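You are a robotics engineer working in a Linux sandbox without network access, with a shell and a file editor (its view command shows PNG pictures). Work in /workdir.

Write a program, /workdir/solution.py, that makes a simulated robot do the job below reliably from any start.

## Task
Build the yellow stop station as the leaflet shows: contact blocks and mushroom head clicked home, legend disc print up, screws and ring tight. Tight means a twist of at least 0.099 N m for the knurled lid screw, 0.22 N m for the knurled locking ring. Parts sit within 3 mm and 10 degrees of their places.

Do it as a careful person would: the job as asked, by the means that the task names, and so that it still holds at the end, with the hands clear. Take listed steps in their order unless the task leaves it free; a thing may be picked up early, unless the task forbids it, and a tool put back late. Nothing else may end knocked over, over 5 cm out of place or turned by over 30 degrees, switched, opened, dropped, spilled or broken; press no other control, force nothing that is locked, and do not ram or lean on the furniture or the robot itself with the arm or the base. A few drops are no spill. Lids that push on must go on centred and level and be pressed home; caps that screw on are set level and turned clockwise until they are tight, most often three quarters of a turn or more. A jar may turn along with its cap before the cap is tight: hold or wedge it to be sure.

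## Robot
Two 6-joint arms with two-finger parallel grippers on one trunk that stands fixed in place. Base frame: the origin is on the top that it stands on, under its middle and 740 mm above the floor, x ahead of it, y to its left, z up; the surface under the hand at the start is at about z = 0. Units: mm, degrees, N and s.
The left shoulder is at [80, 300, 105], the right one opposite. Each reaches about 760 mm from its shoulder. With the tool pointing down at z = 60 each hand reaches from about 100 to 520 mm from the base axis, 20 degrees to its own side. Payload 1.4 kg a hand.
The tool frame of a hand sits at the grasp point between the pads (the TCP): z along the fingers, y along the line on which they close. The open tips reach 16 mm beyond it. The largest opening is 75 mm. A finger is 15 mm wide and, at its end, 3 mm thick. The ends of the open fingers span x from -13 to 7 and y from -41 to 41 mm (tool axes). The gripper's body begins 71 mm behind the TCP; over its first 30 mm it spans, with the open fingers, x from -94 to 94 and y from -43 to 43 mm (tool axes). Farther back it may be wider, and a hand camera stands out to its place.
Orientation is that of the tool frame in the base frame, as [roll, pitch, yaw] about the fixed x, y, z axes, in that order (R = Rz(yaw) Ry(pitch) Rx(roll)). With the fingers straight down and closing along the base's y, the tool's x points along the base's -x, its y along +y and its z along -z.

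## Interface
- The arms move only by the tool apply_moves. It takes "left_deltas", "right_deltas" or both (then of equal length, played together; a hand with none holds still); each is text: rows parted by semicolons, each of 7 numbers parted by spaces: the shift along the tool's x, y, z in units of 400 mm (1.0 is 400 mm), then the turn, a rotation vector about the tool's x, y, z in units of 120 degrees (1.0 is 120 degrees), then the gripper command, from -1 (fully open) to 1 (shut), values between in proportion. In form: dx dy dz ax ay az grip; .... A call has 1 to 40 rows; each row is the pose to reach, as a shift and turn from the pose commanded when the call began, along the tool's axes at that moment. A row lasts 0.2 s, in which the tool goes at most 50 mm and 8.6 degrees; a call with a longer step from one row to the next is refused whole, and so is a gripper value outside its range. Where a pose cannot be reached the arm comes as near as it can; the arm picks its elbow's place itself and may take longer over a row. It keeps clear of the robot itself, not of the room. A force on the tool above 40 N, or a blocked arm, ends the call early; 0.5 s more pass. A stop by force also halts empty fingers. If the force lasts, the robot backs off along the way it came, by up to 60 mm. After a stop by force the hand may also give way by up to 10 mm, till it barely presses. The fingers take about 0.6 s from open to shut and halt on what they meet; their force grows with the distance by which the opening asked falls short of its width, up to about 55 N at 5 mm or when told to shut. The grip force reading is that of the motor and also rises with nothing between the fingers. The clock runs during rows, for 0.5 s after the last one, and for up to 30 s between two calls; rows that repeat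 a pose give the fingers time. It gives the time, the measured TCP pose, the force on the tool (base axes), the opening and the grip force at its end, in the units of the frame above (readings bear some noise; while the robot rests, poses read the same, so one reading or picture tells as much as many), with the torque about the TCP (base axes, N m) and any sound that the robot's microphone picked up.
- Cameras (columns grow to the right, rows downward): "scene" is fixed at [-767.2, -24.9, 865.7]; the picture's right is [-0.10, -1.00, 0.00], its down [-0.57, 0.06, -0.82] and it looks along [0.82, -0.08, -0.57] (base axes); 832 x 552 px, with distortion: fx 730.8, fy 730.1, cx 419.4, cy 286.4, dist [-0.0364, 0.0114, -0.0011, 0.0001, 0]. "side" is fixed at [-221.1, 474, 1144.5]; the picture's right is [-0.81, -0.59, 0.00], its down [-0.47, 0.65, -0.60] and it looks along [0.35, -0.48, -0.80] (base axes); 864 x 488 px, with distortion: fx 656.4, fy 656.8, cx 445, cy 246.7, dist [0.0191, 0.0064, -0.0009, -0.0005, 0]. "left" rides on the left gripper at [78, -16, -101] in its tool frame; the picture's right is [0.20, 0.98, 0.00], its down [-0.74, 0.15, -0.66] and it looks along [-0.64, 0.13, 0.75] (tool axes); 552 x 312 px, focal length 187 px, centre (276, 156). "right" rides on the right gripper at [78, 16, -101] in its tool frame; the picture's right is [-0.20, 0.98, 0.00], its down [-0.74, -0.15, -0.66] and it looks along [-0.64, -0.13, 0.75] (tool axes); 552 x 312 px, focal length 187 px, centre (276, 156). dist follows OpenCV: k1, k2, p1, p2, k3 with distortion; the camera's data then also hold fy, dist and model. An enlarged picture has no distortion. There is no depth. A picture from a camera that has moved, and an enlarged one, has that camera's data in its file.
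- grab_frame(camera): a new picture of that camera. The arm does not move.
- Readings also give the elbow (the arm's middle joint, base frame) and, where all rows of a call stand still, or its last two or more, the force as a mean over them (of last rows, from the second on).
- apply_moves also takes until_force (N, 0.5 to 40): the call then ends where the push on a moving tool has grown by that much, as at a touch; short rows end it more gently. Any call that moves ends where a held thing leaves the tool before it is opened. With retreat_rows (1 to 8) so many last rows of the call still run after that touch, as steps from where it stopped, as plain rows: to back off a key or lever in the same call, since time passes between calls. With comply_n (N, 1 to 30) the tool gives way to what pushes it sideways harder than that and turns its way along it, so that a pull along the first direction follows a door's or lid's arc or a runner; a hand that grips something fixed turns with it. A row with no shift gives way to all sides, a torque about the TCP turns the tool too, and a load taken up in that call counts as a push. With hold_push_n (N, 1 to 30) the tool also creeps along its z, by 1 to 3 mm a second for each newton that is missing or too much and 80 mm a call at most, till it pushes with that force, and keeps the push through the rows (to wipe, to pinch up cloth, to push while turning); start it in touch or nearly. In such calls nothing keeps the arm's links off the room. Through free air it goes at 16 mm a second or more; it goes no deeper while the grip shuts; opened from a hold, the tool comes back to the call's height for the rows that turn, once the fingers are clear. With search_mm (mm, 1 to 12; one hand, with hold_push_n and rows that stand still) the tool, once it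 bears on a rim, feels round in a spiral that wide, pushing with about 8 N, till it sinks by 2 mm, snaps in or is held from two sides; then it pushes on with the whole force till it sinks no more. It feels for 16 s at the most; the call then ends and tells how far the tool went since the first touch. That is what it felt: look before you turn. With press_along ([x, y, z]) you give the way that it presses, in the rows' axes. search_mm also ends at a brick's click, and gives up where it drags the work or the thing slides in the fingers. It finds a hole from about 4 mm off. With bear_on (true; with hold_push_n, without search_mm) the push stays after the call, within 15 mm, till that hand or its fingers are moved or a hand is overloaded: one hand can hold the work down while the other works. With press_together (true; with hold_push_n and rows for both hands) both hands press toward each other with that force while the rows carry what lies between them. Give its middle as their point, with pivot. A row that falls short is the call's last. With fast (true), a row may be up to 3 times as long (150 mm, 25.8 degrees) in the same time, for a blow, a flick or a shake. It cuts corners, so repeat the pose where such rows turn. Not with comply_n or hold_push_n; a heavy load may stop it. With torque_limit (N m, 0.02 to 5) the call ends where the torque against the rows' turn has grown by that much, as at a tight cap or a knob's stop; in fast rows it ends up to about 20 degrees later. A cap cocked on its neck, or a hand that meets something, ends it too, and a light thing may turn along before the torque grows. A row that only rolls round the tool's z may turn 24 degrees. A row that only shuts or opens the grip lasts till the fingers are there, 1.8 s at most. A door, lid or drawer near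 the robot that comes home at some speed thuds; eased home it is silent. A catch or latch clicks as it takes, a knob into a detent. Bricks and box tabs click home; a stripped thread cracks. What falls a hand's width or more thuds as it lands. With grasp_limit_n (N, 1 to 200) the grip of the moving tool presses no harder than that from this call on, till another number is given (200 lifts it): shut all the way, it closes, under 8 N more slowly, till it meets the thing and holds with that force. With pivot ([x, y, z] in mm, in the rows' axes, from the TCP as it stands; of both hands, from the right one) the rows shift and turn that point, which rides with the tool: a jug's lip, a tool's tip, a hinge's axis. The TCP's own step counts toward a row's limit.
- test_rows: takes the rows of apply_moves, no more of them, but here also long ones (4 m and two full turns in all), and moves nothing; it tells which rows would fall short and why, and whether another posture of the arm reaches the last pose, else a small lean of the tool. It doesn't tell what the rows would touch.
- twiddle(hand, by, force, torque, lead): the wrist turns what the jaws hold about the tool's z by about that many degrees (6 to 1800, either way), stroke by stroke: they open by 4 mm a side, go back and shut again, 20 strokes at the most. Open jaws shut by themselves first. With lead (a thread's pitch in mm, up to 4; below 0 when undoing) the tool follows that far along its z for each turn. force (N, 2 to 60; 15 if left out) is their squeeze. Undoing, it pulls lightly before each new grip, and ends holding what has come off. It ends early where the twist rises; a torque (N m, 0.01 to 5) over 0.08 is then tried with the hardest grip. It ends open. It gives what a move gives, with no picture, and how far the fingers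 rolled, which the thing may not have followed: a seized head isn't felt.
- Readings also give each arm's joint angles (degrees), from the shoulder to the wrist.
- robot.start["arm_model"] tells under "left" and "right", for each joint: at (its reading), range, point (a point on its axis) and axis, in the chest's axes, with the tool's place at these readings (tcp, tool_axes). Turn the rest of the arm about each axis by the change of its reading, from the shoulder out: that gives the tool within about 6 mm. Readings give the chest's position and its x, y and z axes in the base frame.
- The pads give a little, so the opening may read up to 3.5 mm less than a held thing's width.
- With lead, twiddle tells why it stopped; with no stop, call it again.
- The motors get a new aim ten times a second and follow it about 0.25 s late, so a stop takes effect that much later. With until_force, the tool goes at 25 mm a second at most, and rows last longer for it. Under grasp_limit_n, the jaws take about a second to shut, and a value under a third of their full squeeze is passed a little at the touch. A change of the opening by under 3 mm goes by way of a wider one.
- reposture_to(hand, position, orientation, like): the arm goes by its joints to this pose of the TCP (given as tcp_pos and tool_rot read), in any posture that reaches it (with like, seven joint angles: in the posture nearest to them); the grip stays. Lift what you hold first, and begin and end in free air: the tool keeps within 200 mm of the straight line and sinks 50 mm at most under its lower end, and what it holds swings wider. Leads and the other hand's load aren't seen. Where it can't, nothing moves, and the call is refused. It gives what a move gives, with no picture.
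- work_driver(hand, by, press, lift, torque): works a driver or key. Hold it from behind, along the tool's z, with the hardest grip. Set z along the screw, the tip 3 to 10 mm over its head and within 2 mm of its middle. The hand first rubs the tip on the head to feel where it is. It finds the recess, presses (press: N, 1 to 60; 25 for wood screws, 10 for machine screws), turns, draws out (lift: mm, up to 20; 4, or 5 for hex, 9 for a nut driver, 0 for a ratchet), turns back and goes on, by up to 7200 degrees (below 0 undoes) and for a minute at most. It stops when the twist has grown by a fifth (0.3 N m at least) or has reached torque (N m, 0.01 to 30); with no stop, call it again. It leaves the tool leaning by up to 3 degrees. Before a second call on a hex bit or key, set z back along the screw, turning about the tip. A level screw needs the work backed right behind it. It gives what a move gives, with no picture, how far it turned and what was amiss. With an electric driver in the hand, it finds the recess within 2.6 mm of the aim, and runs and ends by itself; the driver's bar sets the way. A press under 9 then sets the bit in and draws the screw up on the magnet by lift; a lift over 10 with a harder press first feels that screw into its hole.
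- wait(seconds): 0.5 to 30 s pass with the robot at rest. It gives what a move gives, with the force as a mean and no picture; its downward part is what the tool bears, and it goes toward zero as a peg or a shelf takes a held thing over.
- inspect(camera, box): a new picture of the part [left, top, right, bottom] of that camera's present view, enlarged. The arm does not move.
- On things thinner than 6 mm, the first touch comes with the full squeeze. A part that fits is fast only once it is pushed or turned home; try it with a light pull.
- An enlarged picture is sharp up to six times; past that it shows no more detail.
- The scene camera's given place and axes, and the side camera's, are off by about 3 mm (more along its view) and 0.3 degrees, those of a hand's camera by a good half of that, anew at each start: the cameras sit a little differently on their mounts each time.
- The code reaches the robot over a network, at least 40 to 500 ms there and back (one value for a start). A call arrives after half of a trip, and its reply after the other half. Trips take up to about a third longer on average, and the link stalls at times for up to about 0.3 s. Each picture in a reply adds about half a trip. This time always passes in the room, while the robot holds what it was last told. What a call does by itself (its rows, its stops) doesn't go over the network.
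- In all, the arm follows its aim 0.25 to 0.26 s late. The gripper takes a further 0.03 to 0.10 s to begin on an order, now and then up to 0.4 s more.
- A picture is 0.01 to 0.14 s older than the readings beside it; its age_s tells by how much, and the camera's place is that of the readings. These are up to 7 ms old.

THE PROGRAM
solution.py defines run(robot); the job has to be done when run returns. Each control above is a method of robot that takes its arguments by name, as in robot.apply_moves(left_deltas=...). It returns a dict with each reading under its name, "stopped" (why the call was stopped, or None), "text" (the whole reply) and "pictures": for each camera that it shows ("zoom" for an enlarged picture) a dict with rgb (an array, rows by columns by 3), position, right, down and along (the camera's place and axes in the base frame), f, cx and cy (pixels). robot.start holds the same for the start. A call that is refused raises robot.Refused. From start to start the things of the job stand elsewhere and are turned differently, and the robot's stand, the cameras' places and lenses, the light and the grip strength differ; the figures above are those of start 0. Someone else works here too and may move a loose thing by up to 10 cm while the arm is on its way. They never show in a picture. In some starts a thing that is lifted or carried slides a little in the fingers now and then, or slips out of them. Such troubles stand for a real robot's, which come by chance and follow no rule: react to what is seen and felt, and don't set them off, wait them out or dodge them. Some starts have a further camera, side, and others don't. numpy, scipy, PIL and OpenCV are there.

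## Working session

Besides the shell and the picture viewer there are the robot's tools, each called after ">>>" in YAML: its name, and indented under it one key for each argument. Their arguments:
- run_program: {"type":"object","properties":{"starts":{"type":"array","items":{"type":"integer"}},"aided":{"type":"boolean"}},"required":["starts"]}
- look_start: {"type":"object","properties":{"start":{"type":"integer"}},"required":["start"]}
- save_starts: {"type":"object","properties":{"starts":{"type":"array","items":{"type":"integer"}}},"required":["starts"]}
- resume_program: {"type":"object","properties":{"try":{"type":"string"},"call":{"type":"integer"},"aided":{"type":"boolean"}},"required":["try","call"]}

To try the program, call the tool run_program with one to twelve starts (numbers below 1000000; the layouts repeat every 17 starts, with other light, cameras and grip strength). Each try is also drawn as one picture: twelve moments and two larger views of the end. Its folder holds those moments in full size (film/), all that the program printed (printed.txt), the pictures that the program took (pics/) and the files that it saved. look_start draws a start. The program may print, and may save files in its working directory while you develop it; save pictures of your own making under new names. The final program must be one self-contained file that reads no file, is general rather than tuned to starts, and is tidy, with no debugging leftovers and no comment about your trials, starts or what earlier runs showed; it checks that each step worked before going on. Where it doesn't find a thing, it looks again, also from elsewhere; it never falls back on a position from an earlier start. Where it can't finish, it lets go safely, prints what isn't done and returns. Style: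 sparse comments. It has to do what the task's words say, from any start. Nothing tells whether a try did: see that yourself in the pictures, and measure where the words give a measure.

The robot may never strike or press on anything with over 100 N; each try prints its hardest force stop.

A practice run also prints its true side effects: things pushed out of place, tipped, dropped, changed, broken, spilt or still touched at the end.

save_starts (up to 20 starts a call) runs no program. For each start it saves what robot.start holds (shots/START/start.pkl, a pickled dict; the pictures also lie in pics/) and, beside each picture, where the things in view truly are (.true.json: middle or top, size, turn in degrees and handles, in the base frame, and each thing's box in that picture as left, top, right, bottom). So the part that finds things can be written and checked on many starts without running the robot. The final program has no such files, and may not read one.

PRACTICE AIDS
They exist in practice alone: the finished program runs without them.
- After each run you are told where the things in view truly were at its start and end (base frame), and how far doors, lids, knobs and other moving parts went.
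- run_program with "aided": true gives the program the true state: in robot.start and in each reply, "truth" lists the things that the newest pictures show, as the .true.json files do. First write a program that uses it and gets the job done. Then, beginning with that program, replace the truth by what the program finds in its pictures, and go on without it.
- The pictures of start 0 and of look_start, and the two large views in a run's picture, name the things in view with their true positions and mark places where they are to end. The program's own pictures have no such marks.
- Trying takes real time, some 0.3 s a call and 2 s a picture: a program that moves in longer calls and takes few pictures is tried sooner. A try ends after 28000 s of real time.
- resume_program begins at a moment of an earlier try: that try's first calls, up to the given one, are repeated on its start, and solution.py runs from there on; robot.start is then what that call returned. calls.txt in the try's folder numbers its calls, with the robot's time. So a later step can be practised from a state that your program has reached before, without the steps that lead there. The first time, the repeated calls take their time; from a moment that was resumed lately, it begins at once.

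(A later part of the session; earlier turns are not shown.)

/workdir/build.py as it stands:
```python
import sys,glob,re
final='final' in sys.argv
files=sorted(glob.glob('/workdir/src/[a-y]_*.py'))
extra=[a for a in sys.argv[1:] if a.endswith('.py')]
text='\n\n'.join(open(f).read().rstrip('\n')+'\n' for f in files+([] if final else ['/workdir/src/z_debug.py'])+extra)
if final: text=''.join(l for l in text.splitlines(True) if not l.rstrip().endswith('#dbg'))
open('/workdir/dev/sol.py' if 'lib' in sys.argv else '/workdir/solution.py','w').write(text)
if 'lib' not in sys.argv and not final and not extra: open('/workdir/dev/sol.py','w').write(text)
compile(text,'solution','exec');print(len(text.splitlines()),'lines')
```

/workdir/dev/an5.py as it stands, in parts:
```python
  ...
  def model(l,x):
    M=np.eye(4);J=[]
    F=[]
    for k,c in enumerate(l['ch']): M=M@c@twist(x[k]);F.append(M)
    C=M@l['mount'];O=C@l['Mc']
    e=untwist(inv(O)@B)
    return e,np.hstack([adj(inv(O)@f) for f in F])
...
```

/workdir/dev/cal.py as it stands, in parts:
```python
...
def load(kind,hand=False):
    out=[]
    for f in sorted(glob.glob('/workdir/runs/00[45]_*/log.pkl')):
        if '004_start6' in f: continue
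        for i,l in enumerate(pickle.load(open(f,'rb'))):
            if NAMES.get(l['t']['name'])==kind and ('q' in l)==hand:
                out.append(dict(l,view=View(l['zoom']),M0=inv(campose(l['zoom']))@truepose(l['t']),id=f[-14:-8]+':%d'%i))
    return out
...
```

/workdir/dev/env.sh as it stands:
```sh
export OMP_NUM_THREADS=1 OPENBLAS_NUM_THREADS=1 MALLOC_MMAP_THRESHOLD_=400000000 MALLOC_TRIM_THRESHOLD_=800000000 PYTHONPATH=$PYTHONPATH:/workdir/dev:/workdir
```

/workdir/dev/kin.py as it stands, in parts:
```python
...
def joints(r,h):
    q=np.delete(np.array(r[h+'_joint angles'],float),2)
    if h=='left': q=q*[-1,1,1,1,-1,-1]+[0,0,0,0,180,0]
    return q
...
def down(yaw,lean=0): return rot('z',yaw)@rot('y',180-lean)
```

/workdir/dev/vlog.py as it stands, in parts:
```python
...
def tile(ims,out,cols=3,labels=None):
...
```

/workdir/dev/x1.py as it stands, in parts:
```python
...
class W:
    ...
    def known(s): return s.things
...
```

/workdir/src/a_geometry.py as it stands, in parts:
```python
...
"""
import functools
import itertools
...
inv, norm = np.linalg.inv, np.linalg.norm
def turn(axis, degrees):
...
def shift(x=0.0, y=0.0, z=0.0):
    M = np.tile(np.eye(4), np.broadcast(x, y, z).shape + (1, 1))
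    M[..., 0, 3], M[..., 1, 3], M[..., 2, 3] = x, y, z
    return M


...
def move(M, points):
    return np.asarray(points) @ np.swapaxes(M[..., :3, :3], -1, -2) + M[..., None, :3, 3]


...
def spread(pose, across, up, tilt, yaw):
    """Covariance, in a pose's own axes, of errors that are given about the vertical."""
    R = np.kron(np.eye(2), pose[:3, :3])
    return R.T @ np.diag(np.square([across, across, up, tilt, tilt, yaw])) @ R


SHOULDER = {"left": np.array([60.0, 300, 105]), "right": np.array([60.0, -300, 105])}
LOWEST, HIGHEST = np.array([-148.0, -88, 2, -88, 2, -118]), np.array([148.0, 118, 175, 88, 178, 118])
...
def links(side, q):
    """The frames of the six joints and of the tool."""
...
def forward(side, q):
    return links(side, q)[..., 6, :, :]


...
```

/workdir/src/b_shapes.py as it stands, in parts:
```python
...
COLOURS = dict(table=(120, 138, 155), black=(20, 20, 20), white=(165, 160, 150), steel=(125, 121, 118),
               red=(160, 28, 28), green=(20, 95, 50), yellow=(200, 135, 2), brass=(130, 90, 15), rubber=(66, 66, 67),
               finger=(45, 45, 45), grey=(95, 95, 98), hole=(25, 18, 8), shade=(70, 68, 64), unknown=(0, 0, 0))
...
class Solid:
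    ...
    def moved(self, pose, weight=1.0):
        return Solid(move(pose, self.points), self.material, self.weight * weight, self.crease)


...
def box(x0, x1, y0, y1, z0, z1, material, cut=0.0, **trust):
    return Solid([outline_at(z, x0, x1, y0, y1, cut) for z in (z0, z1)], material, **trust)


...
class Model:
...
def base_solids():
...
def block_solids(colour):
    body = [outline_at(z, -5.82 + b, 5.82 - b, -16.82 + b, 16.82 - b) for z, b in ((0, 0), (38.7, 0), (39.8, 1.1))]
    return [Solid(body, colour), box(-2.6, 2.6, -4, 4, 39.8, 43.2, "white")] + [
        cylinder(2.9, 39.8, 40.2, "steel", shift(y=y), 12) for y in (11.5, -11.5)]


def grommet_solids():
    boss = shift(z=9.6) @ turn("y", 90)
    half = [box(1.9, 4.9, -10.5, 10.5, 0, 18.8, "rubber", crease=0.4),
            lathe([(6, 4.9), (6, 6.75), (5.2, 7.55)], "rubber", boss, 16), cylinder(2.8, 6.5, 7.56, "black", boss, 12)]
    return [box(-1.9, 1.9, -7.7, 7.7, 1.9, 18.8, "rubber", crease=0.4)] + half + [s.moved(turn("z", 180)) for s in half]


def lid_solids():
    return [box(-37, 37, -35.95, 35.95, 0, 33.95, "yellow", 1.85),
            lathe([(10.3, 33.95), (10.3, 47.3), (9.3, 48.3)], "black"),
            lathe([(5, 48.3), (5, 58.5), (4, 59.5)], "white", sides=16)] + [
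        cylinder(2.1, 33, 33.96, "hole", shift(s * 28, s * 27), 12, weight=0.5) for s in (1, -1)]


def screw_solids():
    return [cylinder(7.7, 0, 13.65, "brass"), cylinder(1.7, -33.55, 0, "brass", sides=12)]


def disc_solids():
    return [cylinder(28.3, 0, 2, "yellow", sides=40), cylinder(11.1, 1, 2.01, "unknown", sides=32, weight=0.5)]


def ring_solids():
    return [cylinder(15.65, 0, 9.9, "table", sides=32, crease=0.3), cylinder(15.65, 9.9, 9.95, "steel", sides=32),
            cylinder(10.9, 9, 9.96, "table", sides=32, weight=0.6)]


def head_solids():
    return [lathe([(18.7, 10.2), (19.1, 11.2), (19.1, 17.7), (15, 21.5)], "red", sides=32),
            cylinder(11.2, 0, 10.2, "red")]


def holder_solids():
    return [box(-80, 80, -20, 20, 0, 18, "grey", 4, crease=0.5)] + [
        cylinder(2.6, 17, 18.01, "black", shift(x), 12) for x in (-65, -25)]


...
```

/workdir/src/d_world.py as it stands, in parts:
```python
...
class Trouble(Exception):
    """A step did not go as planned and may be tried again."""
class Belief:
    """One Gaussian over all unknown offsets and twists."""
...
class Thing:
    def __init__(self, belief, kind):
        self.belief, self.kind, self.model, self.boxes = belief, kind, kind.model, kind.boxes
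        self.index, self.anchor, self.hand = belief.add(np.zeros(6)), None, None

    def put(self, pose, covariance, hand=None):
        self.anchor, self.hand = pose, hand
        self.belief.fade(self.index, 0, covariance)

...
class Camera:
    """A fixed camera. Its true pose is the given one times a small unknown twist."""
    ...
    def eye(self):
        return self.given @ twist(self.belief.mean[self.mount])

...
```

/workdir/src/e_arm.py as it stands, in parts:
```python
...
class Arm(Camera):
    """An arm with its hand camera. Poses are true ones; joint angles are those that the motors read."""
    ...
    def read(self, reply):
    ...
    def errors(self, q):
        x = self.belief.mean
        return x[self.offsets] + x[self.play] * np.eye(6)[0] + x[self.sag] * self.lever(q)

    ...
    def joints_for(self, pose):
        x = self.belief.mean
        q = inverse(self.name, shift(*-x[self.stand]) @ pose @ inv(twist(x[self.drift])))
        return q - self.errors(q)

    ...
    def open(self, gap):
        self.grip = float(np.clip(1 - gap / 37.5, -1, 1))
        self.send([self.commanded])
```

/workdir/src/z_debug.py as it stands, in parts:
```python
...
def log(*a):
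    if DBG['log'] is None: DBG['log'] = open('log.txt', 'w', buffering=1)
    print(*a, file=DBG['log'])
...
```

View /tmp/a.png

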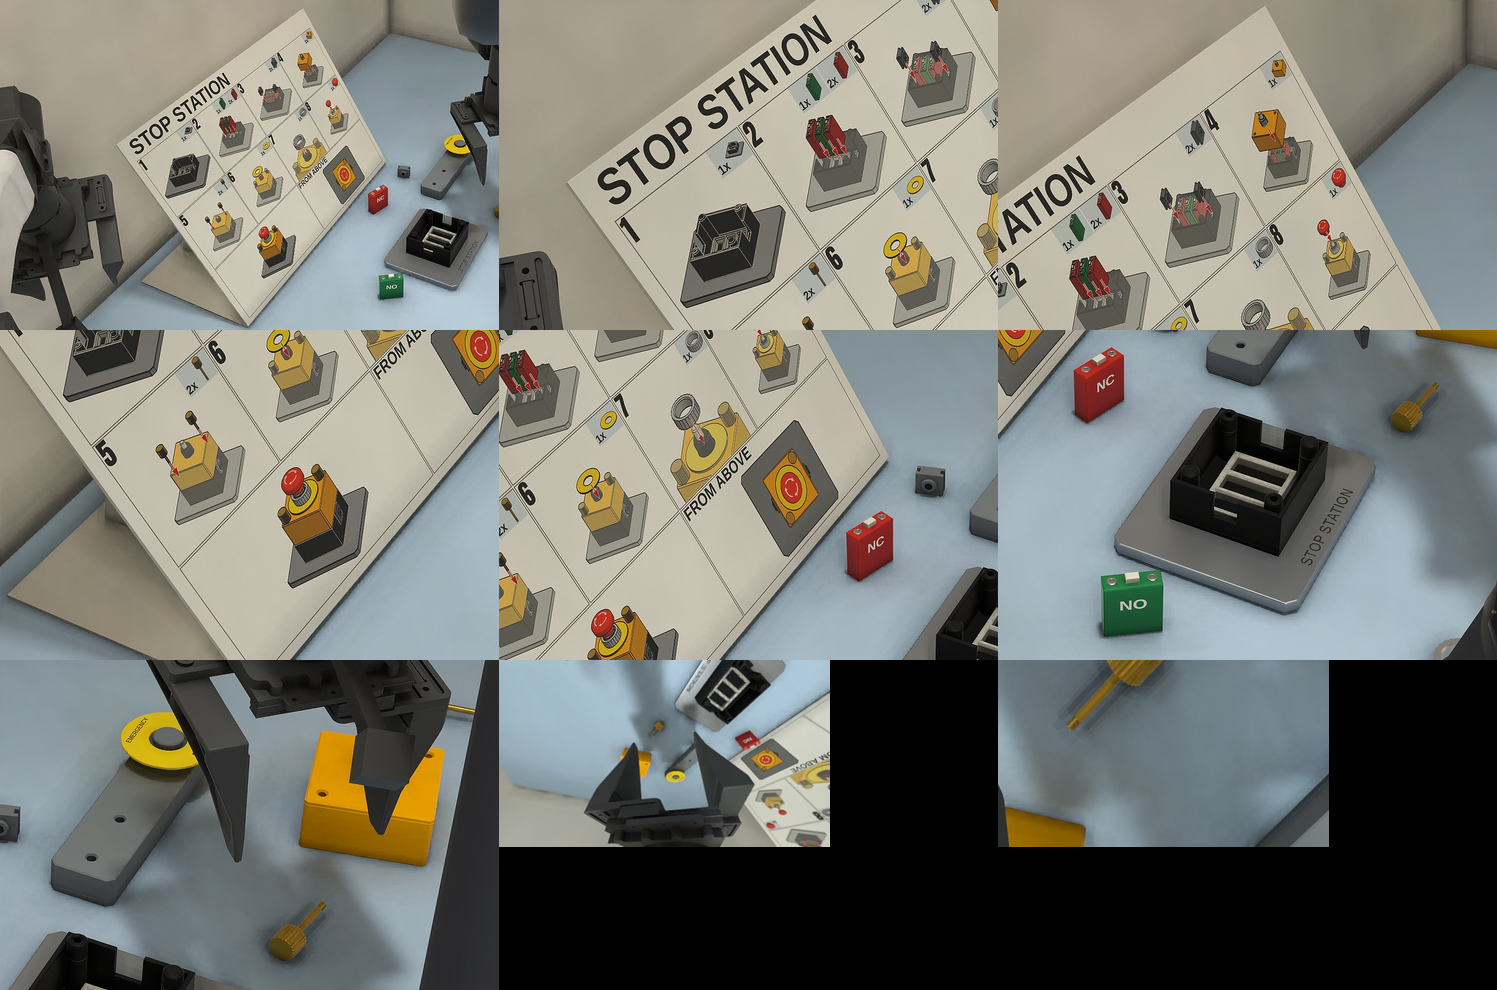

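```bash
cd /workdir; . dev/env.sh
cat > src/f_kinds.py <<'EOF'
# ---------------------------------------------------------------------------------------------- kinds of things

TIP = 14.1  # how far the fingertips reach beyond the tool point
Body = collections.namedtuple("Body", "pose half corner ball")
Grasp = collections.namedtuple("Grasp", "pose width cost")
ROUGH = 4.0  # the cost of a grasp that only serves to fetch or turn a part


def slab(x0, x1, y0, y1, z0, z1, corner=0.0, at=np.eye(4)):
    low, high = np.array([x0, y0, z0]), np.array([x1, y1, z1])
    return Body(at @ shift(*(low + high) / 2), (high - low) / 2, corner, 0)


def post(radius, z0, z1, at=np.eye(4)):
    return slab(-radius, radius, -radius, radius, z0, z1, radius, at)


def carried(bodies, pose):
    return [body._replace(pose=pose @ body.pose) for body in bodies]


def pinch(height, azimuth, lean):
    """A tool pose with the pads over the origin and their lowest corner at a height."""
    drop = 3 * np.cos(np.radians(lean)) + 6 * abs(np.sin(np.radians(lean)))
    return shift(z=height + drop) @ turn("z", azimuth) @ turn("y", 180 - lean) @ shift(z=3 - TIP)


def pinches(width, height, azimuths=(0,), rest=np.eye(4), cost=0.0):
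    return [Grasp(inv(rest) @ pinch(height, azimuth, lean), width, cost)
            for azimuth in azimuths for lean in (-35, -25, -12, 0, 12, 22, 32, 40, 47)]


class Kind:
    """fold: in how many turns about z it looks the same. rests: the ways in which it can lie on the table."""

    def __init__(self, name, solids, bodies, fold=1, grasps=(), rests=(np.eye(4),)):
        self.name, self.model, self.bodies, self.grasps, self.rests = name, Model(solids), bodies, grasps, rests
        self.turns, self.round = turn("z", np.arange(fold) * 360 / fold), fold > 2
        balls = []
        for pose, half, corner, _ in bodies if grasps else []:
            grid = np.array(list(itertools.product(*(np.linspace(-h, h, 2 + int(h / 8)) for h in half))))
            grid[:, :2] *= np.minimum(1, (corner or 1e3) / (norm(grid[:, :2], axis=1, keepdims=True) + 1e-9))
            balls += list(move(pose, grid))
        self.balls = np.array(balls)


def block_kind(colour):
    flat = shift(-20, 0, 5.8) @ turn("y", 90)
    grasps = pinches(33.6, 28) + pinches(33.6, 31, cost=0.4) + pinches(33.6, 2, (0, 180), flat, ROUGH)
    return Kind(colour + " block", block_solids(colour), [slab(-6, 6, -17, 17, 0, 40), slab(-3, 3, -4, 4, 40, 43.5)],
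                2, grasps, (np.eye(4), flat))


def grommet_kind():
    flat = shift(-9.6, 0, 7.55) @ turn("y", 90)
    grasps = pinches(21, 10) + pinches(21, 2, (0, 180), flat, ROUGH)
    return Kind("grommet", grommet_solids(), [slab(-7.5, 7.5, -10.5, 10.5, 0, 19)], 2, grasps, (np.eye(4), flat))


def screw_kind():
    flat = shift(-6.8, 0, 7.7) @ turn("y", 90)
    grasps = pinches(15.4, 2, (0, 180), flat) + pinches(15.4, 2, (-25, 25, 155, 205), flat, ROUGH + 2)
    grasps += pinches(47.2, 2, (90, 270), shift(17) @ flat, ROUGH + 3)
    return Kind("screw", screw_solids(), [post(7.7, 0, 13.7), post(1.7, -33.6, 0)], 24, grasps, (flat,))


def base_kind():
    half = [slab(-37, 37, 33.2, 36, 8, 40), slab(34.2, 37, -36, 36, 8, 40)]
    half += [post(5.3, 8, 45.3, shift(28, y)) for y in (27, -27)]
    return Kind("base", base_solids(), [slab(-70, 70, -60, 60, 0, 8)] + half + carried(half, turn("z", 180)), 2)


def leaflet_kind():
    board = shift(y=-96) @ turn("x", -30)
    wall = slab(-900, 900, 96, 400, 0, 900)
    return Kind("leaflet", [box(-210, 210, 0, 3, 0, 303, "white").moved(board)],
                [slab(-215, 215, -3, 170, -100, 308, at=board), wall])


RED_BLOCK, GREEN_BLOCK, GROMMET, SCREW = block_kind("red"), block_kind("green"), grommet_kind(), screw_kind()
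BASE, LEAFLET = base_kind(), leaflet_kind()
LID = Kind("lid", lid_solids(), [slab(-37, 37, -36, 36, 0, 34), post(10.3, 34, 48.3), post(5, 48.3, 59.5)], 2,
           pinches(20.6, 36.5, range(0, 180, 15)))
DISC = Kind("legend disc", disc_solids(), [post(28.3, 0, 2)], 24, pinches(56.6, -3.5))
RING = Kind("ring", ring_solids(), [post(15.7, 0, 10)], 24, pinches(31.3, 2.5))
HEAD = Kind("mushroom head", head_solids(), [post(11.2, 0, 10.2), post(19.1, 10.2, 21.5)], 24, pinches(38.2, 8))
HOLDER = Kind("holder", holder_solids(), [slab(-80, 80, -20, 20, 0, 18), post(16, 18, 35, shift(45))])
EOF
cat > src/g_planning.py <<'EOF'
# ---------------------------------------------------------------------------------------------- planning

# Balls that cover an arm: the link that carries each, its place there and its radius.
ARM_BALLS = np.array([
    (0, 0, 0, -60, 42), (1, 0, 0, 0, 50), (1, 0, 0, 90, 40), (1, 0, 0, 180, 40), (2, 0, 0, 0, 52), (2, 45, 0, 55, 50),
    (2, 120, 0, 60, 36), (2, 180, 0, 60, 36), (3, 0, 0, 0, 44), (4, 0, 0, 0, 42), (4, 0, 0, 55, 42),
    (6, -44, 0, -120, 41), (6, 84, 16, -107, 22), (6, 25, 8, -107, 14), (6, 55, 12, -107, 14)]
    + [(6, x, y, -80, 23) for x in (-76, -44, -12) for y in (-30, 0, 30)])
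FINGER_BALLS = np.array([(x, r + inner, z, r) for z, front, back, count, inner, r in (
    (12.6, 4.7, -4.7, 3, 0, 1.5), (6, 4.3, -9.5, 3, 0, 2), (-2, 3.6, -15.5, 3, 0, 2.6), (-12, 2.8, -23.5, 4, 0.5, 3.6),
    (-25, 0, -35, 3, 0.5, 6.5), (-42, -3, -50, 3, 0.5, 11), (-58, -7, -65, 3, 0.5, 14))
    for x in np.linspace(front, back, count)])
MAST = [post(60, 0, 50), post(48, 50, 110), post(32, 0, 520, shift(z=90) @ turn("y", -21))]
HOME = np.array([0.0, -12, 105, 68, 90, 0])
FAR = 20.0


def arm_balls(arm, q, gap, load=()):
    """Centres and radii of the balls that cover an arm in some postures, and the points that it carries."""
    frames = shift(*arm.belief.mean[arm.stand]) @ links(arm.name, q + arm.errors(q))
    places = np.c_[ARM_BALLS[:, 1:4] * [1, 1 if arm.name == "right" else -1, 1], np.ones(len(ARM_BALLS))]
    centres = [np.einsum("nsij,sj->nsi", frames[:, ARM_BALLS[:, 0], :3], places)]
    finger = FINGER_BALLS[:, :3] + np.reshape(gap, (-1, 1, 1)) * [0, 0.5, 0]
    centres += [move(frames[:, 6], points) for points in (finger, finger * [1, -1, 1], np.reshape(load, (-1, 3)))]
    return np.concatenate(centres, 1), np.r_[ARM_BALLS[:, 4], np.tile(FINGER_BALLS[:, 3], 2), np.ones(len(load))]


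class Space:
    """The room that one arm has to move in."""

    def __init__(self, world, arm, without=()):
        self.arm, other = arm, world.other(arm)
        centres, radii = arm_balls(other, other.joints[None], other.gap)
        bodies = MAST + [Body(shift(*c), np.zeros(3), 0, r + 10) for c, r in zip(centres[0], radii) if r > 4]
        for thing in world.known():
            if thing.hand is not arm and thing not in without:
                bodies += carried(thing.bodies, thing.pose)
        poses, self.half, self.corner, self.ball = (np.array(column) for column in zip(*bodies))
        self.centres, self.axes = poses[:, :3, 3], poses[:, :3, :3]

    def distance(self, centres, radii):
        """From each ball to the nearest body, up to FAR."""
        bound = norm(self.half, axis=1) + self.ball + FAR
        squares = (centres**2).sum(1)[:, None] - 2 * centres @ self.centres.T + (self.centres**2).sum(1)
        i, j = np.nonzero(squares < (bound + radii[:, None])**2)
        d = abs(np.einsum("ni,nij->nj", centres[i] - self.centres[j], self.axes[j])) - self.half[j]
        flat = d[:, :2] + self.corner[j, None]
        d = np.c_[norm(np.maximum(flat, 0), axis=1) + np.minimum(flat.max(1), 0) - self.corner[j], d[:, 2]]
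        gaps = np.full(len(centres), FAR)
        np.minimum.at(gaps, i, norm(np.maximum(d, 0), axis=1) + np.minimum(d.max(1), 0) - self.ball[j] - radii[i])
        return gaps

    def clearance(self, q, gap, load=()):
        gap, gaps = np.broadcast_to(gap, len(q)), [np.zeros(0)]
        for k in range(0, len(q), 100):
            centres, radii = arm_balls(self.arm, q[k:k + 100], gap[k:k + 100], load)
            own = norm(centres[:, 11:, None] - centres[:, None, :4], axis=3) - radii[11:, None] - radii[:4]
            centres, radii = centres[:, 2:], radii[2:]
            room = self.distance(centres.reshape(-1, 3), np.tile(radii, len(centres))).reshape(len(centres), -1)
            gaps.append(np.minimum(np.minimum(room, centres[..., 2] - radii).min(1), own.min((1, 2))))
        return np.concatenate(gaps)

    def strain(self, ways, gap):
        """How awkward each way is; a way is a few tool poses, the first one at the work. inf if it can't be gone."""
        q = self.arm.joints_for(ways)
        margin = np.minimum(q - np.maximum(LOWEST, [-180, -180, 20, -180, 0, -180]), HIGHEST - q).min((0, 2))
        cost, k = np.full(len(margin), np.inf), np.flatnonzero(margin > 2)
        gap, clear = np.broadcast_to(gap, len(margin)), np.full(len(margin), FAR)
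        for step in q:
            clear[k] = np.minimum(clear[k], self.clearance(step[k], gap[k]))
            k = k[clear[k] > 0.7]
        cost[k] = 2 * np.exp(-margin[k] / 5) + 3 * np.exp(-clear[k] / 1.5) + ((q[0, k, 4:] - [90, 0])**2) @ [2e-4, 3e-5]
        return cost

    def route(self, goal, gap, load=()):
        """Densely spaced joint angles from where the arm is to the goal."""
        start, rng = self.arm.joints, np.random.default_rng(0)
        ends = self.clearance(np.array([start, goal]), gap, load)
        lifts = [[q + share * (HOME - q) * [0, 1, 1, 1, 1, 0] for share in (0, 0.15, 0.3, 0.6, 1)] for q in (start, goal)]
        detours = [(a, b) for a in lifts[0] for b in lifts[1]]
        detours.sort(key=lambda via: abs(np.diff([start, *via, goal], axis=0))[:, :4].sum())
        for _ in range(150):
            scatter = rng.normal(size=(2, 6)) * [15, 15, 15, 20, 15, 25] * rng.random()
            detours.append(np.clip([lift[rng.integers(5)] for lift in lifts] + scatter, LOWEST + 20, HIGHEST - 3))
        best, best_path = -np.inf, None
        for via in detours:
            corners = np.array([start, *via, goal])
            path = np.concatenate([np.linspace(a, b, 1 + int(abs((b - a) * [1, 1, 1, 1, 0.6, 0.3]).max() / 1.2), False)
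                                   for a, b in zip(corners, corners[1:])] + [[goal]])
            tips = forward(self.arm.name, path)[:, :3, 3]
            wanted = np.minimum(ends[:, None] - 1 + 0.12 * norm(tips - tips[[0, -1], None], axis=2), 14).min(0)
            spare = (self.clearance(path, gap, load) - wanted).min()
            if spare > best:
                best, best_path = spare, path
            if spare >= 0:
                break
        if best < -4:
            raise Trouble("there is no free way for the arm")
        return best_path


def approach(poses, rise=12.0, back=30.0):
    return np.stack([poses, shift(z=rise / 2) @ poses, shift(z=rise) @ poses, shift(z=rise) @ poses @ shift(z=-back)])


def leaning(poses):
    return np.degrees(np.arctan2(-poses[..., 2, 0], -poses[..., 2, 2]))


def opening(grasp):
    return min(grasp.width + (10 if grasp.cost <= ROUGH else 18), 75)


Place = collections.namedtuple("Place", "pose release entry clear lean force")


def grasp_costs(space, kind, poses, place=None):
    """For each pose of a part, each of its grasps and each of its like turns, the cost of holding it so."""
    tools = poses[:, None, None] @ kind.turns @ np.array([g.pose for g in kind.grasps])[:, None]
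    cost = np.zeros(tools.shape[:3]) + np.array([[g.cost / 2] for g in kind.grasps])
    usable = (abs(tools[..., 2, 1]) < 0.1) & (tools[..., 2, 2] < -0.5)
    gaps = np.zeros(cost.shape) + np.array([[g.width + 5 if place else opening(g)] for g in kind.grasps])
    if place:
        usable &= cost < ROUGH / 2
        ways = approach(shift(z=place.release) @ tools[usable], place.clear - place.release, 0)
        cost += np.square((leaning(tools) - place.lean) / 20)
        usable_cost = space.strain(ways, gaps[usable])
    else:
        cost += np.square((leaning(tools) - 10) / 50)
        usable_cost = space.strain(approach(tools[usable]), gaps[usable])
    cost[usable] += usable_cost
    cost[~usable] = np.inf
    return cost


def free_spots(world, thing, count=6):
    """Places on the table, well apart, where a part can be set down."""
    hull = ConvexHull(world.ground).equations
    grid = np.stack(np.meshgrid(np.arange(60, 520, 12.0), np.arange(-500, 500, 12.0), [14.0]), -1).reshape(-1, 3)
    grid = grid[(grid[:, :2] @ hull[:, :2].T + hull[:, 2]).max(1) < -15]
    size = norm(move(thing.kind.rests[0], thing.kind.balls)[:, :2], axis=1).max()
    space = Space(world, world.arms[0], [thing])
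    room = space.distance(grid, np.full(len(grid), size + 15)) + 15
    reach = np.array([norm((grid - SHOULDER[arm.name])[:, :2], axis=1) for arm in world.arms])
    merit = np.where(room > 6, room - abs(reach - 270).min(0) / 8, -np.inf)
    spots = []
    for bonus in [-reach.max(0) / 3] + [0] * (count - 1):
        if merit.max() > -np.inf:
            spots.append(grid[(merit + bonus).argmax(), :2])
            merit[norm(grid[:, :2] - spots[-1], axis=1) < 90] = -np.inf
    return spots


def next_move(world, thing, places):
    """The first move on the cheapest way to one of the places: arm, grasp, and the place or a pose on the table."""
    kind, spaces = thing.kind, [Space(world, arm, [thing]) for arm in world.arms]
    start = np.array([grasp_costs(space, kind, thing.pose[None])[0] for space in spaces])
    ends = np.array([[grasp_costs(space, kind, (world.station.pose @ place.pose)[None], place)[0].min(1)
                      for space in spaces] for place in places])
    ends += np.array([[norm((world.station.pose[:3, 3] - SHOULDER[arm.name])) / 100] for arm in world.arms])
    total, targets = start.min(2) + ends, list(places)
    if total.min() > 11:
        poses = np.array([shift(*spot) @ turn("z", yaw) @ rest for spot in free_spots(world, thing) for rest in kind.rests
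                          for yaw in np.arange(0, 360 / len(kind.turns) if rest[2, 2] > 0.9 else 360, 22.5)])
        holds = np.stack([grasp_costs(space, kind, poses).min(2) for space in spaces], 1)
        hops = (holds[:, None] + holds).min((2, 3)) + norm(poses[:, None, :2, 3] - poses[:, :2, 3], axis=2) / 300
        left = (holds + ends.min(0)).min((1, 2))
        for _ in range(2):
            left = np.minimum(left, (hops + left + 4).min(1))
        left += norm(poses[:, :2, 3] - thing.pose[:2, 3], axis=1) / 300
        total, targets = np.r_[total, start.min(2) + holds + left[:, None, None] + 4], targets + list(poses)
    if total.min() == np.inf:
        raise Trouble(f"no grasp brings the {kind.name} to its place")
    target, arm, index = np.unravel_index(total.argmin(), total.shape)
    grasp = kind.grasps[index]
    log("  plan", kind.name, world.arms[arm].name, "total %.1f" % total.min(), "direct" if target < len(places) else targets[target][:3, 3], "lean %.0f" % leaning(thing.pose @ kind.turns[start[arm, index].argmin()] @ grasp.pose), "w", grasp.width, grasp.cost)  #dbg
    return world.arms[arm], grasp._replace(pose=kind.turns[start[arm, index].argmin()] @ grasp.pose), targets[target]
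EOF
sed -i 's/^import functools/import collections\nimport functools/' src/a_geometry.py
sed -i 's/self.belief, self.kind, self.model, self.boxes = belief, kind, kind.model, kind.boxes/self.belief, self.kind, self.model, self.bodies = belief, kind, kind.model, kind.bodies/' src/d_world.py
python3 - <<'EOF'
import json,glob
for s in range(17):
    T={}
    for f in glob.glob(f'shots/{s}/pics/*.true.json'):
        for t in json.load(open(f))['things']: T[(t['name'],tuple(t['centre']))]=t
    print(s,len(T),[(t['name'][:12],t['tilt']) for t in T.values() if t['tilt'] and 'screw' not in t['name']],[t['foot_top_z'] for t in T.values() if 'disc' in t['name']], len(glob.glob(f'shots/{s}/pics/*.true.json')))
EOF
```

```text
0 14 [] [[30.0, 32.0]] 4
1 13 [] [[30.0, 32.0]] 4
2 13 [] [[30.0, 32.0]] 4
3 14 [] [[30.0, 32.0]] 4
4 14 [] [[30.0, 32.0]] 4
5 13 [] [[30.0, 32.0]] 4
6 14 [] [[30.0, 32.0]] 4
7 14 [] [[30.0, 32.0]] 4
8 14 [] [[30.0, 32.0]] 4
9 14 [] [[30.0, 32.0]] 4
10 14 [] [[30.0, 32.0]] 4
11 14 [] [[30.0, 32.0]] 4
12 14 [] [[30.0, 32.0]] 4
13 14 [] [[30.0, 32.0]] 4
14 14 [] [[30.0, 32.0]] 4
15 14 [] [[30.0, 32.0]] 4
16 14 [] [[30.0, 32.0]] 4
```

>>> save_starts:
  starts: [17,18,19,20,21,22,23,24,25,26,27,28,29,30,31,32,33]

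```text
shots/17: start.pkl, pics/000_scene.true.json, pics/000_right.true.json, pics/000_left.true.json, pics/000_side.true.json
shots/18: start.pkl, pics/000_scene.true.json, pics/000_right.true.json, pics/000_left.true.json, pics/000_side.true.json
shots/19: start.pkl, pics/000_scene.true.json, pics/000_right.true.json, pics/000_left.true.json, pics/000_side.true.json
shots/20: start.pkl, pics/000_scene.true.json, pics/000_right.true.json, pics/000_left.true.json, pics/000_side.true.json
shots/21: start.pkl, pics/000_scene.true.json, pics/000_right.true.json, pics/000_left.true.json, pics/000_side.true.json
shots/22: start.pkl, pics/000_scene.true.json, pics/000_right.true.json, pics/000_left.true.json, pics/000_side.true.json
shots/23: start.pkl, pics/000_scene.true.json, pics/000_right.true.json, pics/000_left.true.json, pics/000_side.true.json
shots/24: start.pkl, pics/000_scene.true.json, pics/000_right.true.json, pics/000_left.true.json, pics/000_side.true.json
shots/25: start.pkl, pics/000_scene.true.json, pics/000_right.true.json, pics/000_left.true.json, pics/000_side.true.json
shots/26: start.pkl, pics/000_scene.true.json, pics/000_right.true.json, pics/000_left.true.json, pics/000_side.true.json
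shots/27: start.pkl, pics/000_scene.true.json, pics/000_right.true.json, pics/000_left.true.json, pics/000_side.true.json
shots/28: start.pkl, pics/000_scene.true.json, pics/000_right.true.json, pics/000_left.true.json, pics/000_side.true.json
shots/29: start.pkl, pics/000_scene.true.json, pics/000_right.true.json, pics/000_left.true.json, pics/000_side.true.json
shots/30: start.pkl, pics/000_scene.true.json, pics/000_right.true.json, pics/000_left.true.json, pics/000_side.true.json
shots/31: start.pkl, pics/000_scene.true.json, pics/000_right.true.json, pics/000_left.true.json, pics/000_side.true.json
shots/32: start.pkl, pics/000_scene.true.json, pics/000_right.true.json, pics/000_left.true.json, pics/000_side.true.json
shots/33: start.pkl, pics/000_scene.true.json, pics/000_right.true.json, pics/000_left.true.json, pics/000_side.true.json
```

```bash
cd /workdir; . dev/env.sh
cat > dev/lay.py <<'EOF'
import json,glob,numpy as np
def truths(s):
    T={}
    for f in glob.glob(f'/workdir/shots/{s}/pics/*.true.json'):
        for t in json.load(open(f))['things']: T[(t['name'],tuple(t['centre']))]=t
    return list(T.values())
if __name__=='__main__':
    for s in range(17):
        a,b=truths(s),truths(s+17)
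        f=lambda T,n:[(t['centre'][:2],t['yaw']) for t in T if n in t['name']]
        print(s,len(a),len(b),len(glob.glob(f'/workdir/shots/{s+17}/pics/*.true.json')),f(a,'base'),f(b,'base'),f(a,'lid screw'),f(b,'lid screw'))
EOF
python3 dev/lay.py
```

```text
0 14 14 4 [([303.0, -132.0], -140.0)] [([303.0, -132.0], -140.0)] [([114.0, -204.0], 25.0), ([487.0, -312.0], 166.0)] [([114.0, -204.0], 25.0), ([487.0, -312.0], 166.0)]
1 13 14 4 [([392.0, -185.0], -45.0)] [([392.0, -185.0], -45.0)] [([442.0, -325.0], -145.0)] [([604.0, -508.0], 141.0), ([442.0, -325.0], -145.0)]
2 13 13 4 [([330.0, -224.0], -124.0)] [([330.0, -224.0], -124.0)] [([240.0, -154.0], 156.0), ([453.0, -477.0], 23.0)] [([240.0, -154.0], 156.0), ([453.0, -477.0], 23.0)]
3 14 14 4 [([380.0, -214.0], 47.0)] [([380.0, -214.0], 47.0)] [([443.0, -54.0], 10.0), ([303.0, -128.0], -99.0)] [([443.0, -54.0], 10.0), ([303.0, -128.0], -99.0)]
4 14 14 4 [([367.0, -121.0], -129.0)] [([367.0, -121.0], -129.0)] [([319.0, -476.0], 154.0), ([408.0, -357.0], -87.0)] [([319.0, -476.0], 154.0), ([408.0, -357.0], -87.0)]
5 13 13 4 [([369.0, -103.0], 18.0)] [([369.0, -103.0], 18.0)] [([461.0, -515.0], -41.0), ([460.0, -216.0], 156.0)] [([461.0, -515.0], -41.0), ([460.0, -216.0], 156.0)]
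6 14 14 4 [([282.0, -148.0], -47.0)] [([282.0, -148.0], -47.0)] [([565.0, -245.0], -116.0), ([655.0, -213.0], 44.0)] [([565.0, -245.0], -116.0), ([655.0, -213.0], 44.0)]
7 14 14 4 [([329.0, -306.0], 177.0)] [([329.0, -306.0], 177.0)] [([561.0, -231.0], 151.0), ([510.0, -154.0], 109.0)] [([561.0, -231.0], 151.0), ([510.0, -154.0], 109.0)]
8 14 14 4 [([282.0, 74.0], -121.0)] [([282.0, 74.0], -121.0)] [([165.0, -100.0], 100.0), ([340.0, -133.0], 110.0)] [([165.0, -100.0], 100.0), ([340.0, -133.0], 110.0)]
9 14 14 4 [([305.0, 83.0], 73.0)] [([305.0, 83.0], 73.0)] [([440.0, 106.0], -76.0), ([155.0, -189.0], -28.0)] [([440.0, 106.0], -76.0), ([155.0, -189.0], -28.0)]
10 14 14 4 [([400.0, -129.0], 72.0)] [([400.0, -129.0], 72.0)] [([451.0, -273.0], -18.0), ([580.0, -193.0], 66.0)] [([451.0, -273.0], -18.0), ([580.0, -193.0], 66.0)]
11 14 14 4 [([403.0, -191.0], 134.0)] [([403.0, -191.0], 134.0)] [([217.0, -199.0], -45.0), ([538.0, -345.0], 61.0)] [([217.0, -199.0], -45.0), ([538.0, -345.0], 61.0)]
12 14 14 4 [([288.0, -193.0], -47.0)] [([288.0, -193.0], -47.0)] [([204.0, -295.0], 125.0), ([339.0, -539.0], 152.0)] [([204.0, -295.0], 125.0), ([339.0, -539.0], 152.0)]
13 14 14 4 [([361.0, -163.0], -136.0)] [([361.0, -163.0], -136.0)] [([690.0, -281.0], -57.0), ([290.0, -316.0], -96.0)] [([690.0, -281.0], -57.0), ([290.0, -316.0], -96.0)]
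14 14 13 4 [([259.0, -305.0], -130.0)] [([259.0, -305.0], -130.0)] [([604.0, -446.0], -56.0), ([318.0, -183.0], -49.0)] [([318.0, -183.0], -49.0)]
15 14 14 4 [([378.0, -187.0], -45.0)] [([378.0, -187.0], -45.0)] [([314.0, -106.0], 143.0), ([733.0, -292.0], 148.0)] [([314.0, -106.0], 143.0), ([733.0, -292.0], 148.0)]
16 14 14 4 [([371.0, -143.0], -108.0)] [([371.0, -143.0], -108.0)] [([453.0, -319.0], -56.0), ([222.0, -83.0], -40.0)] [([453.0, -319.0], -56.0), ([222.0, -83.0], -40.0)]
```

```bash
cd /workdir; . dev/env.sh
cat > dev/mklay.py <<'EOF'
import json,glob,numpy as np,pickle
from PIL import Image
L={}
for s in range(17):
    T={};votes={}
    for k in (s,s+17):
        for f in glob.glob(f'/workdir/shots/{k}/pics/*.true.json'):
            im=np.array(Image.open(f.replace('.true.json','.png')).convert('RGB')).astype(float)
            for t in json.load(open(f))['things']:
                key=(t['name'],tuple(t['centre']));T[key]=t
                if 'block' in t['name'] and t.get('box'):
                    l,tp,r,b=t['box'];p=im[max(tp,0):b,max(l,0):r].reshape(-1,3)
                    votes[key]=votes.get(key,0)+((p[:,0]>2*p[:,1])&(p[:,0]>2*p[:,2])&(p[:,0]>50)).sum()-((p[:,1]>1.8*p[:,0])&(p[:,1]>1.2*p[:,2])).sum()
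    for k,v in votes.items(): T[k]['name']=('red' if v>0 else 'green')+' block'
    T=list(T.values())
    if not any('holder' in t['name'] for t in T):
        d=[t for t in T if 'disc' in t['name']][0];a=np.radians(d['yaw'])
        T.append(dict(name='screw holder',centre=[d['centre'][0]-45*np.cos(a),d['centre'][1]-45*np.sin(a),18],yaw=d['yaw'],foot_top_z=[0,35]))
    L[s]=T;print(s,len(T),sorted(votes.values()),sorted(t['name'][-5:] for t in T) if len(T)<14 else '')
pickle.dump(L,open('/workdir/dev/layouts.pkl','wb'))
EOF
python3 dev/mklay.py
```

```text
0 14 [np.int64(-785), np.int64(654), np.int64(804)] 
1 14 [np.int64(-899), np.int64(265), np.int64(2488)] 
2 14 [np.int64(-1051), np.int64(790), np.int64(1113)] 
3 14 [np.int64(-959), np.int64(2573), np.int64(3483)] 
4 14 [np.int64(-701), np.int64(1050), np.int64(1509)] 
5 14 [np.int64(-885), np.int64(780), np.int64(1936)] 
6 14 [np.int64(-715), np.int64(505), np.int64(824)] 
7 14 [np.int64(-661), np.int64(697), np.int64(1462)] 
8 14 [np.int64(-1099), np.int64(345), np.int64(950)] 
9 14 [np.int64(-540), np.int64(469), np.int64(519)] 
10 14 [np.int64(-959), np.int64(951), np.int64(1163)] 
11 14 [np.int64(-1011), np.int64(477), np.int64(987)] 
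12 14 [np.int64(-1927), np.int64(680), np.int64(1604)] 
13 14 [np.int64(-880), np.int64(1152), np.int64(1424)] 
14 14 [np.int64(-1017), np.int64(842), np.int64(1927)] 
15 14 [np.int64(-3203), np.int64(1478), np.int64(4774)] 
16 14 [np.int64(-909), np.int64(1340), np.int64(1489)] 
```

```bash
cd /workdir; . dev/env.sh
cat > src/h_job.py <<'EOF'
# ---------------------------------------------------------------------------------------------- the job

SLOTS = [Place(shift(x, 0, 11.2), 0, 6.8, 50, 12, 20) for x in (-17, 0, 17)]
NOTCHES = [Place(shift(x, 0, 20.1), 13, 20, 38, 12, 15) for x in (-35.6, 35.6)]
LID_PLACE = Place(shift(z=40), 0, 6, 22, 12, 15)
HOLES = [Place(shift(s * 28, s * 27, 74), 14, 33.6, 42, 20, 0) for s in (1, -1)]
DISC_PLACE = Place(shift(z=74), 5.5, 14.3, 33, 12, 0)
RING_PLACE = Place(shift(z=76), 2, 12.3, 31, 5, 0)
HEAD_PLACE = Place(shift(z=88), 0, 11.5, 19, 12, 20)


class World:
    def __init__(self, robot):
        self.robot, self.belief, self.things, self.station = robot, Belief(), [], None
        self.arms = [Arm(self, side) for side in ("right", "left")]
        self.fixed = [Camera(self, name) for name in ("scene", "side") if name in robot.start["pictures"]]
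        self.ground = [SHOULDER[arm.name][:2] for arm in self.arms] + [np.zeros(2)]

    def known(self):
        return [thing for thing in self.things if thing.anchor is not None]

    def other(self, arm):
        return self.arms[arm is self.arms[0]]
EOF
cat > dev/stub.py <<'EOF'
KINDS={'stop station base':BASE,'stop station lid':LID,'red block':RED_BLOCK,'green block':GREEN_BLOCK,'cable grommet':GROMMET,'knurled lid screw':SCREW,'knurled locking ring':RING,'mushroom head':HEAD,'legend disc':DISC,'screw holder':HOLDER,'stop station leaflet':LEAFLET}
def true_pose(t,kind):
    c=np.array(t['centre'],float)
    if kind is SCREW:
        R=turn('z',t['yaw'])@turn('x',90);c=c+R[:3,:3]@[0,0,10];return shift(c[0],c[1],7.7)@R@turn('z',90)
    return shift(c[0],c[1],30 if kind is DISC else 0)@turn('z',t['yaw'])
def populate(w,layout):
    for t in pickle.load(open('/workdir/dev/layouts.pkl','rb'))[layout]:
        k=KINDS[t['name']];th=Thing(w.belief,k);P=true_pose(t,k);th.put(P,spread(P,1,.2,.1,1));w.things.append(th);w.ground.append(P[:2,3])
        if k is BASE: w.station=th
EOF
cat > dev/tplan.py <<'EOF'
exec(open('/workdir/dev/sol.py').read());exec(open('/workdir/dev/stub.py').read())
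import sys
log=print
class R: pass
def merge(w,th,pl):
    s=w.station;s.bodies=s.bodies+carried(th.bodies,pl.pose);w.things.remove(th)
for s in map(int,sys.argv[1:]):
    r=R();r.start=pickle.load(open(f'/workdir/shots/{s}/start.pkl','rb'));w=World(r);populate(w,s%17);t0=time.time()
    for a in w.arms: a.joints=HOME+[-40 if a.name=='right' else 40,0,0,0,0,0]
    print('== layout',s,w.station.pose[:2,3])
    steps=[(RED_BLOCK,SLOTS[::2]),(GREEN_BLOCK,SLOTS[1:2]),(RED_BLOCK,SLOTS[::2]),(GROMMET,NOTCHES),(GROMMET,NOTCHES),(LID,[LID_PLACE]),(SCREW,HOLES),(SCREW,HOLES),(DISC,[DISC_PLACE]),(RING,[RING_PLACE]),(HEAD,[HEAD_PLACE])]
    used=[];out=[]
    for kind,places in steps:
        th=[t for t in w.things if t.kind is kind][0];places=[p for p in places if not any(p is u for u in used)];o=kind.name[:5]
        for k in range(5):
            try:
                L=[];log=lambda *a:L.append(a);arm,g,tg=next_move(w,th,places)
            except Trouble as e: o+=' FAIL@'+str(th.pose[:2,3]);tg=places[0];break
            o+=' %s%s/%s%s'%(arm.name[0],L[0][3][6:],L[0][5][5:],'*' if g.cost>=ROUGH else '')
            if isinstance(tg,Place): break
            th.put(tg,np.eye(6))
        used.append(tg);merge(w,th,tg if isinstance(tg,Place) else places[0]);out.append(o)
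    print('  ',' | '.join(out),'%.0fs'%(time.time()-t0))
EOF
python3 build.py lib; python3 dev/tplan.py 0 1 2 3 4 5 6 7 8 9 10 11 12 13 14 15 16
```

```text
993 lines
== layout 0 [ 303. -132.]
   red b r4.3/12 | green r3.7/12 | red b r4.2/12 | gromm r7.7/-12 | gromm r3.7/12 | lid r3.2/12 | screw r14.7/-12 r8.0/-35 | screw r14.4/12 r7.9/-35 | legen r4.1/22 | ring r3.9/12 | mushr r3.2/12 18s
== layout 1 [ 392. -185.]
   red b r4.9/12 | green r4.3/12 | red b r5.0/12 | gromm r4.5/22 | gromm r4.2/12 | lid r4.0/12 | screw r14.5/12 r8.5/-35 | screw r21.5/32* r8.7/-35 | legen r4.6/22 | ring r4.5/12 | mushr r3.8/12 22s
== layout 2 [ 330. -224.]
   red b r4.0/12 | green r3.5/12 | red b r4.1/12 | gromm r3.4/12 | gromm r3.5/12 | lid r3.1/12 | screw l13.5/22 r7.8/-35 | screw r14.1/12 r7.8/-35 | legen r4.0/22 | ring r5.5/32 | mushr r3.7/0 14s
== layout 3 [ 380. -214.]
   red b r4.5/12 | green r3.9/12 | red b r4.8/12 | gromm r3.7/12 | gromm r4.0/12 | lid r3.5/12 | screw l14.8/22 r8.5/-35 | screw r8.9/-35 | legen r4.4/22 | ring r5.2/22 | mushr r3.8/12 7s
== layout 4 [ 367. -121.]
   red b r4.7/12 | green r4.1/12 | red b r4.9/12 | gromm r4.2/12 | gromm r4.1/12 | lid r3.8/12 | screw r8.9/-35 | screw r14.3/12 r8.5/-35 | legen r4.7/22 | ring r4.6/12 | mushr r3.8/12 7s
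== layout 5 [ 369. -103.]
   red b r4.7/12 | green r4.4/12 | red b r4.9/12 | gromm r4.0/12 | gromm FAIL@[ 50. -81.] | lid r3.8/12 | screw r8.8/-35 | screw r14.8/12 r8.7/-35 | legen r4.8/22 | ring r5.2/22 | mushr r3.9/12 8s
== layout 6 [ 282. -148.]
   red b r4.3/12 | green l6.6/32 | red b r8.7/-25 | gromm r3.3/12 | gromm l8.2/40 | lid r3.0/12 | screw r14.2/22 r7.8/-35 | screw FAIL@[ 661.95 -220.19] | legen r3.6/12 | ring r3.6/12 | mushr r2.9/12 13s
== layout 7 [ 329. -306.]
   red b r3.9/12 | green r3.5/12 | red b r4.1/12 | gromm r3.2/12 | gromm r3.2/12 | lid r3.0/12 | screw r14.9/22 r7.7/-35 | screw r14.5/12 r7.8/-35 | legen r4.7/32 | ring r3.9/12 | mushr r2.9/12 14s
== layout 8 [282.  74.]
   red b l4.5/12 | green l4.0/12 | red b l4.7/12 | gromm l3.7/12 | gromm l4.1/12 | lid r4.7/12 | screw r10.0/-35 | screw r13.9/22 l8.4/-35 | legen l5.1/32 | ring r5.4/12 | mushr l3.4/12 7s
== layout 9 [305.  83.]
   red b l6.5/-12 | green l3.8/12 | red b l4.5/12 | gromm l4.1/12 | gromm l4.2/12 | lid l4.7/32 | screw l14.5/12 l8.3/-35 | screw l14.9/22 l8.5/-35 | legen l5.2/32 | ring l4.3/12 | mushr l3.6/12 13s
== layout 10 [ 400. -129.]
   red b r5.1/12 | green r4.6/12 | red b r5.1/12 | gromm r4.3/12 | gromm r4.4/12 | lid r4.0/12 | screw r8.9/-35 | screw r15.8/22 r8.7/-35 | legen r5.3/22 | ring r4.7/12 | mushr r4.0/12 8s
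== layout 11 [ 403. -191.]
   red b r5.5/0 | green r4.3/12 | red b r5.7/0 | gromm r4.1/12 | gromm r4.4/12 | lid r3.9/12 | screw l14.5/32 r8.5/-35 | screw r15.1/12 r8.5/-35 | legen r5.5/32 | ring r4.5/12 | mushr r3.8/12 15s
== layout 12 [ 288. -193.]
   red b r3.8/12 | green r3.3/12 | red b r4.3/22 | gromm r3.1/12 | gromm r3.3/12 | lid r2.8/12 | screw r19.5/2* r7.6/-35 | screw r7.8/-35 | legen r3.5/12 | ring r3.5/12 | mushr r2.8/12 8s
== layout 13 [ 361. -163.]
   red b r4.4/12 | green r3.9/12 | red b r4.6/12 | gromm r3.7/12 | gromm r4.0/12 | lid r3.5/12 | screw r15.3/47 | screw r14.1/12 r8.3/-35 | legen r4.5/22 | ring r4.3/12 | mushr r3.5/12 16s
== layout 14 [ 259. -305.]
   red b r3.3/12 | green r2.8/12 | red b r3.5/12 | gromm r2.7/12 | gromm r3.1/12 | lid r2.3/12 | screw r14.3/47 | screw r13.4/12 r7.7/-35 | legen r3.1/12 | ring r3.0/12 | mushr r2.3/12 16s
== layout 15 [ 378. -187.]
   red b r4.7/12 | green r4.3/12 | red b r5.1/12 | gromm r4.4/22 | gromm r4.1/12 | lid r3.7/12 | screw r14.2/12 r8.3/-35 | screw FAIL@[ 738.3  -283.52] | legen r4.5/22 | ring r4.3/12 | mushr r3.6/12 16s
== layout 16 [ 371. -143.]
   red b r4.8/12 | green r4.1/12 | red b r4.8/12 | gromm r4.2/12 | gromm r4.3/12 | lid r3.7/12 | screw r14.5/12 r8.5/-35 | screw r14.2/12 r8.5/-35 | legen r5.6/32 | ring r6.2/32 | mushr r3.7/12 15s
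```

```bash
cd /workdir; . dev/env.sh
cat > dev/tmap.py <<'EOF'
exec(open('/workdir/dev/sol.py').read());exec(open('/workdir/dev/stub.py').read())
import sys
class R: pass
ims=[]
for s in map(int,sys.argv[1:]):
    r=R();r.start=pickle.load(open(f'/workdir/shots/{s}/start.pkl','rb'));w=World(r);populate(w,s%17)
    im=np.full((800,700,3),255,np.uint8);P=lambda p:np.round(np.c_[200-p[:,1]*.75,700-p[:,0]*.75]).astype(np.int32)
    for t in w.things:
        for so in t.model.solids: cv2.polylines(im,[cv2.convexHull(P(move(t.pose,so.points)))],True,COLOURS[so.material],1)
    for c,rr in (((0,0),58),((60,-300),45),((60,-300),660),((60,300),45)): cv2.circle(im,tuple(map(int,P(np.array([c]))[0])),int(rr*.75),(0,0,0))
    ims.append(im)
Image.fromarray(np.hstack(ims)).save('/tmp/a.png')
EOF
python3 dev/tmap.py 5 6 15
```

```text
(no output)
```

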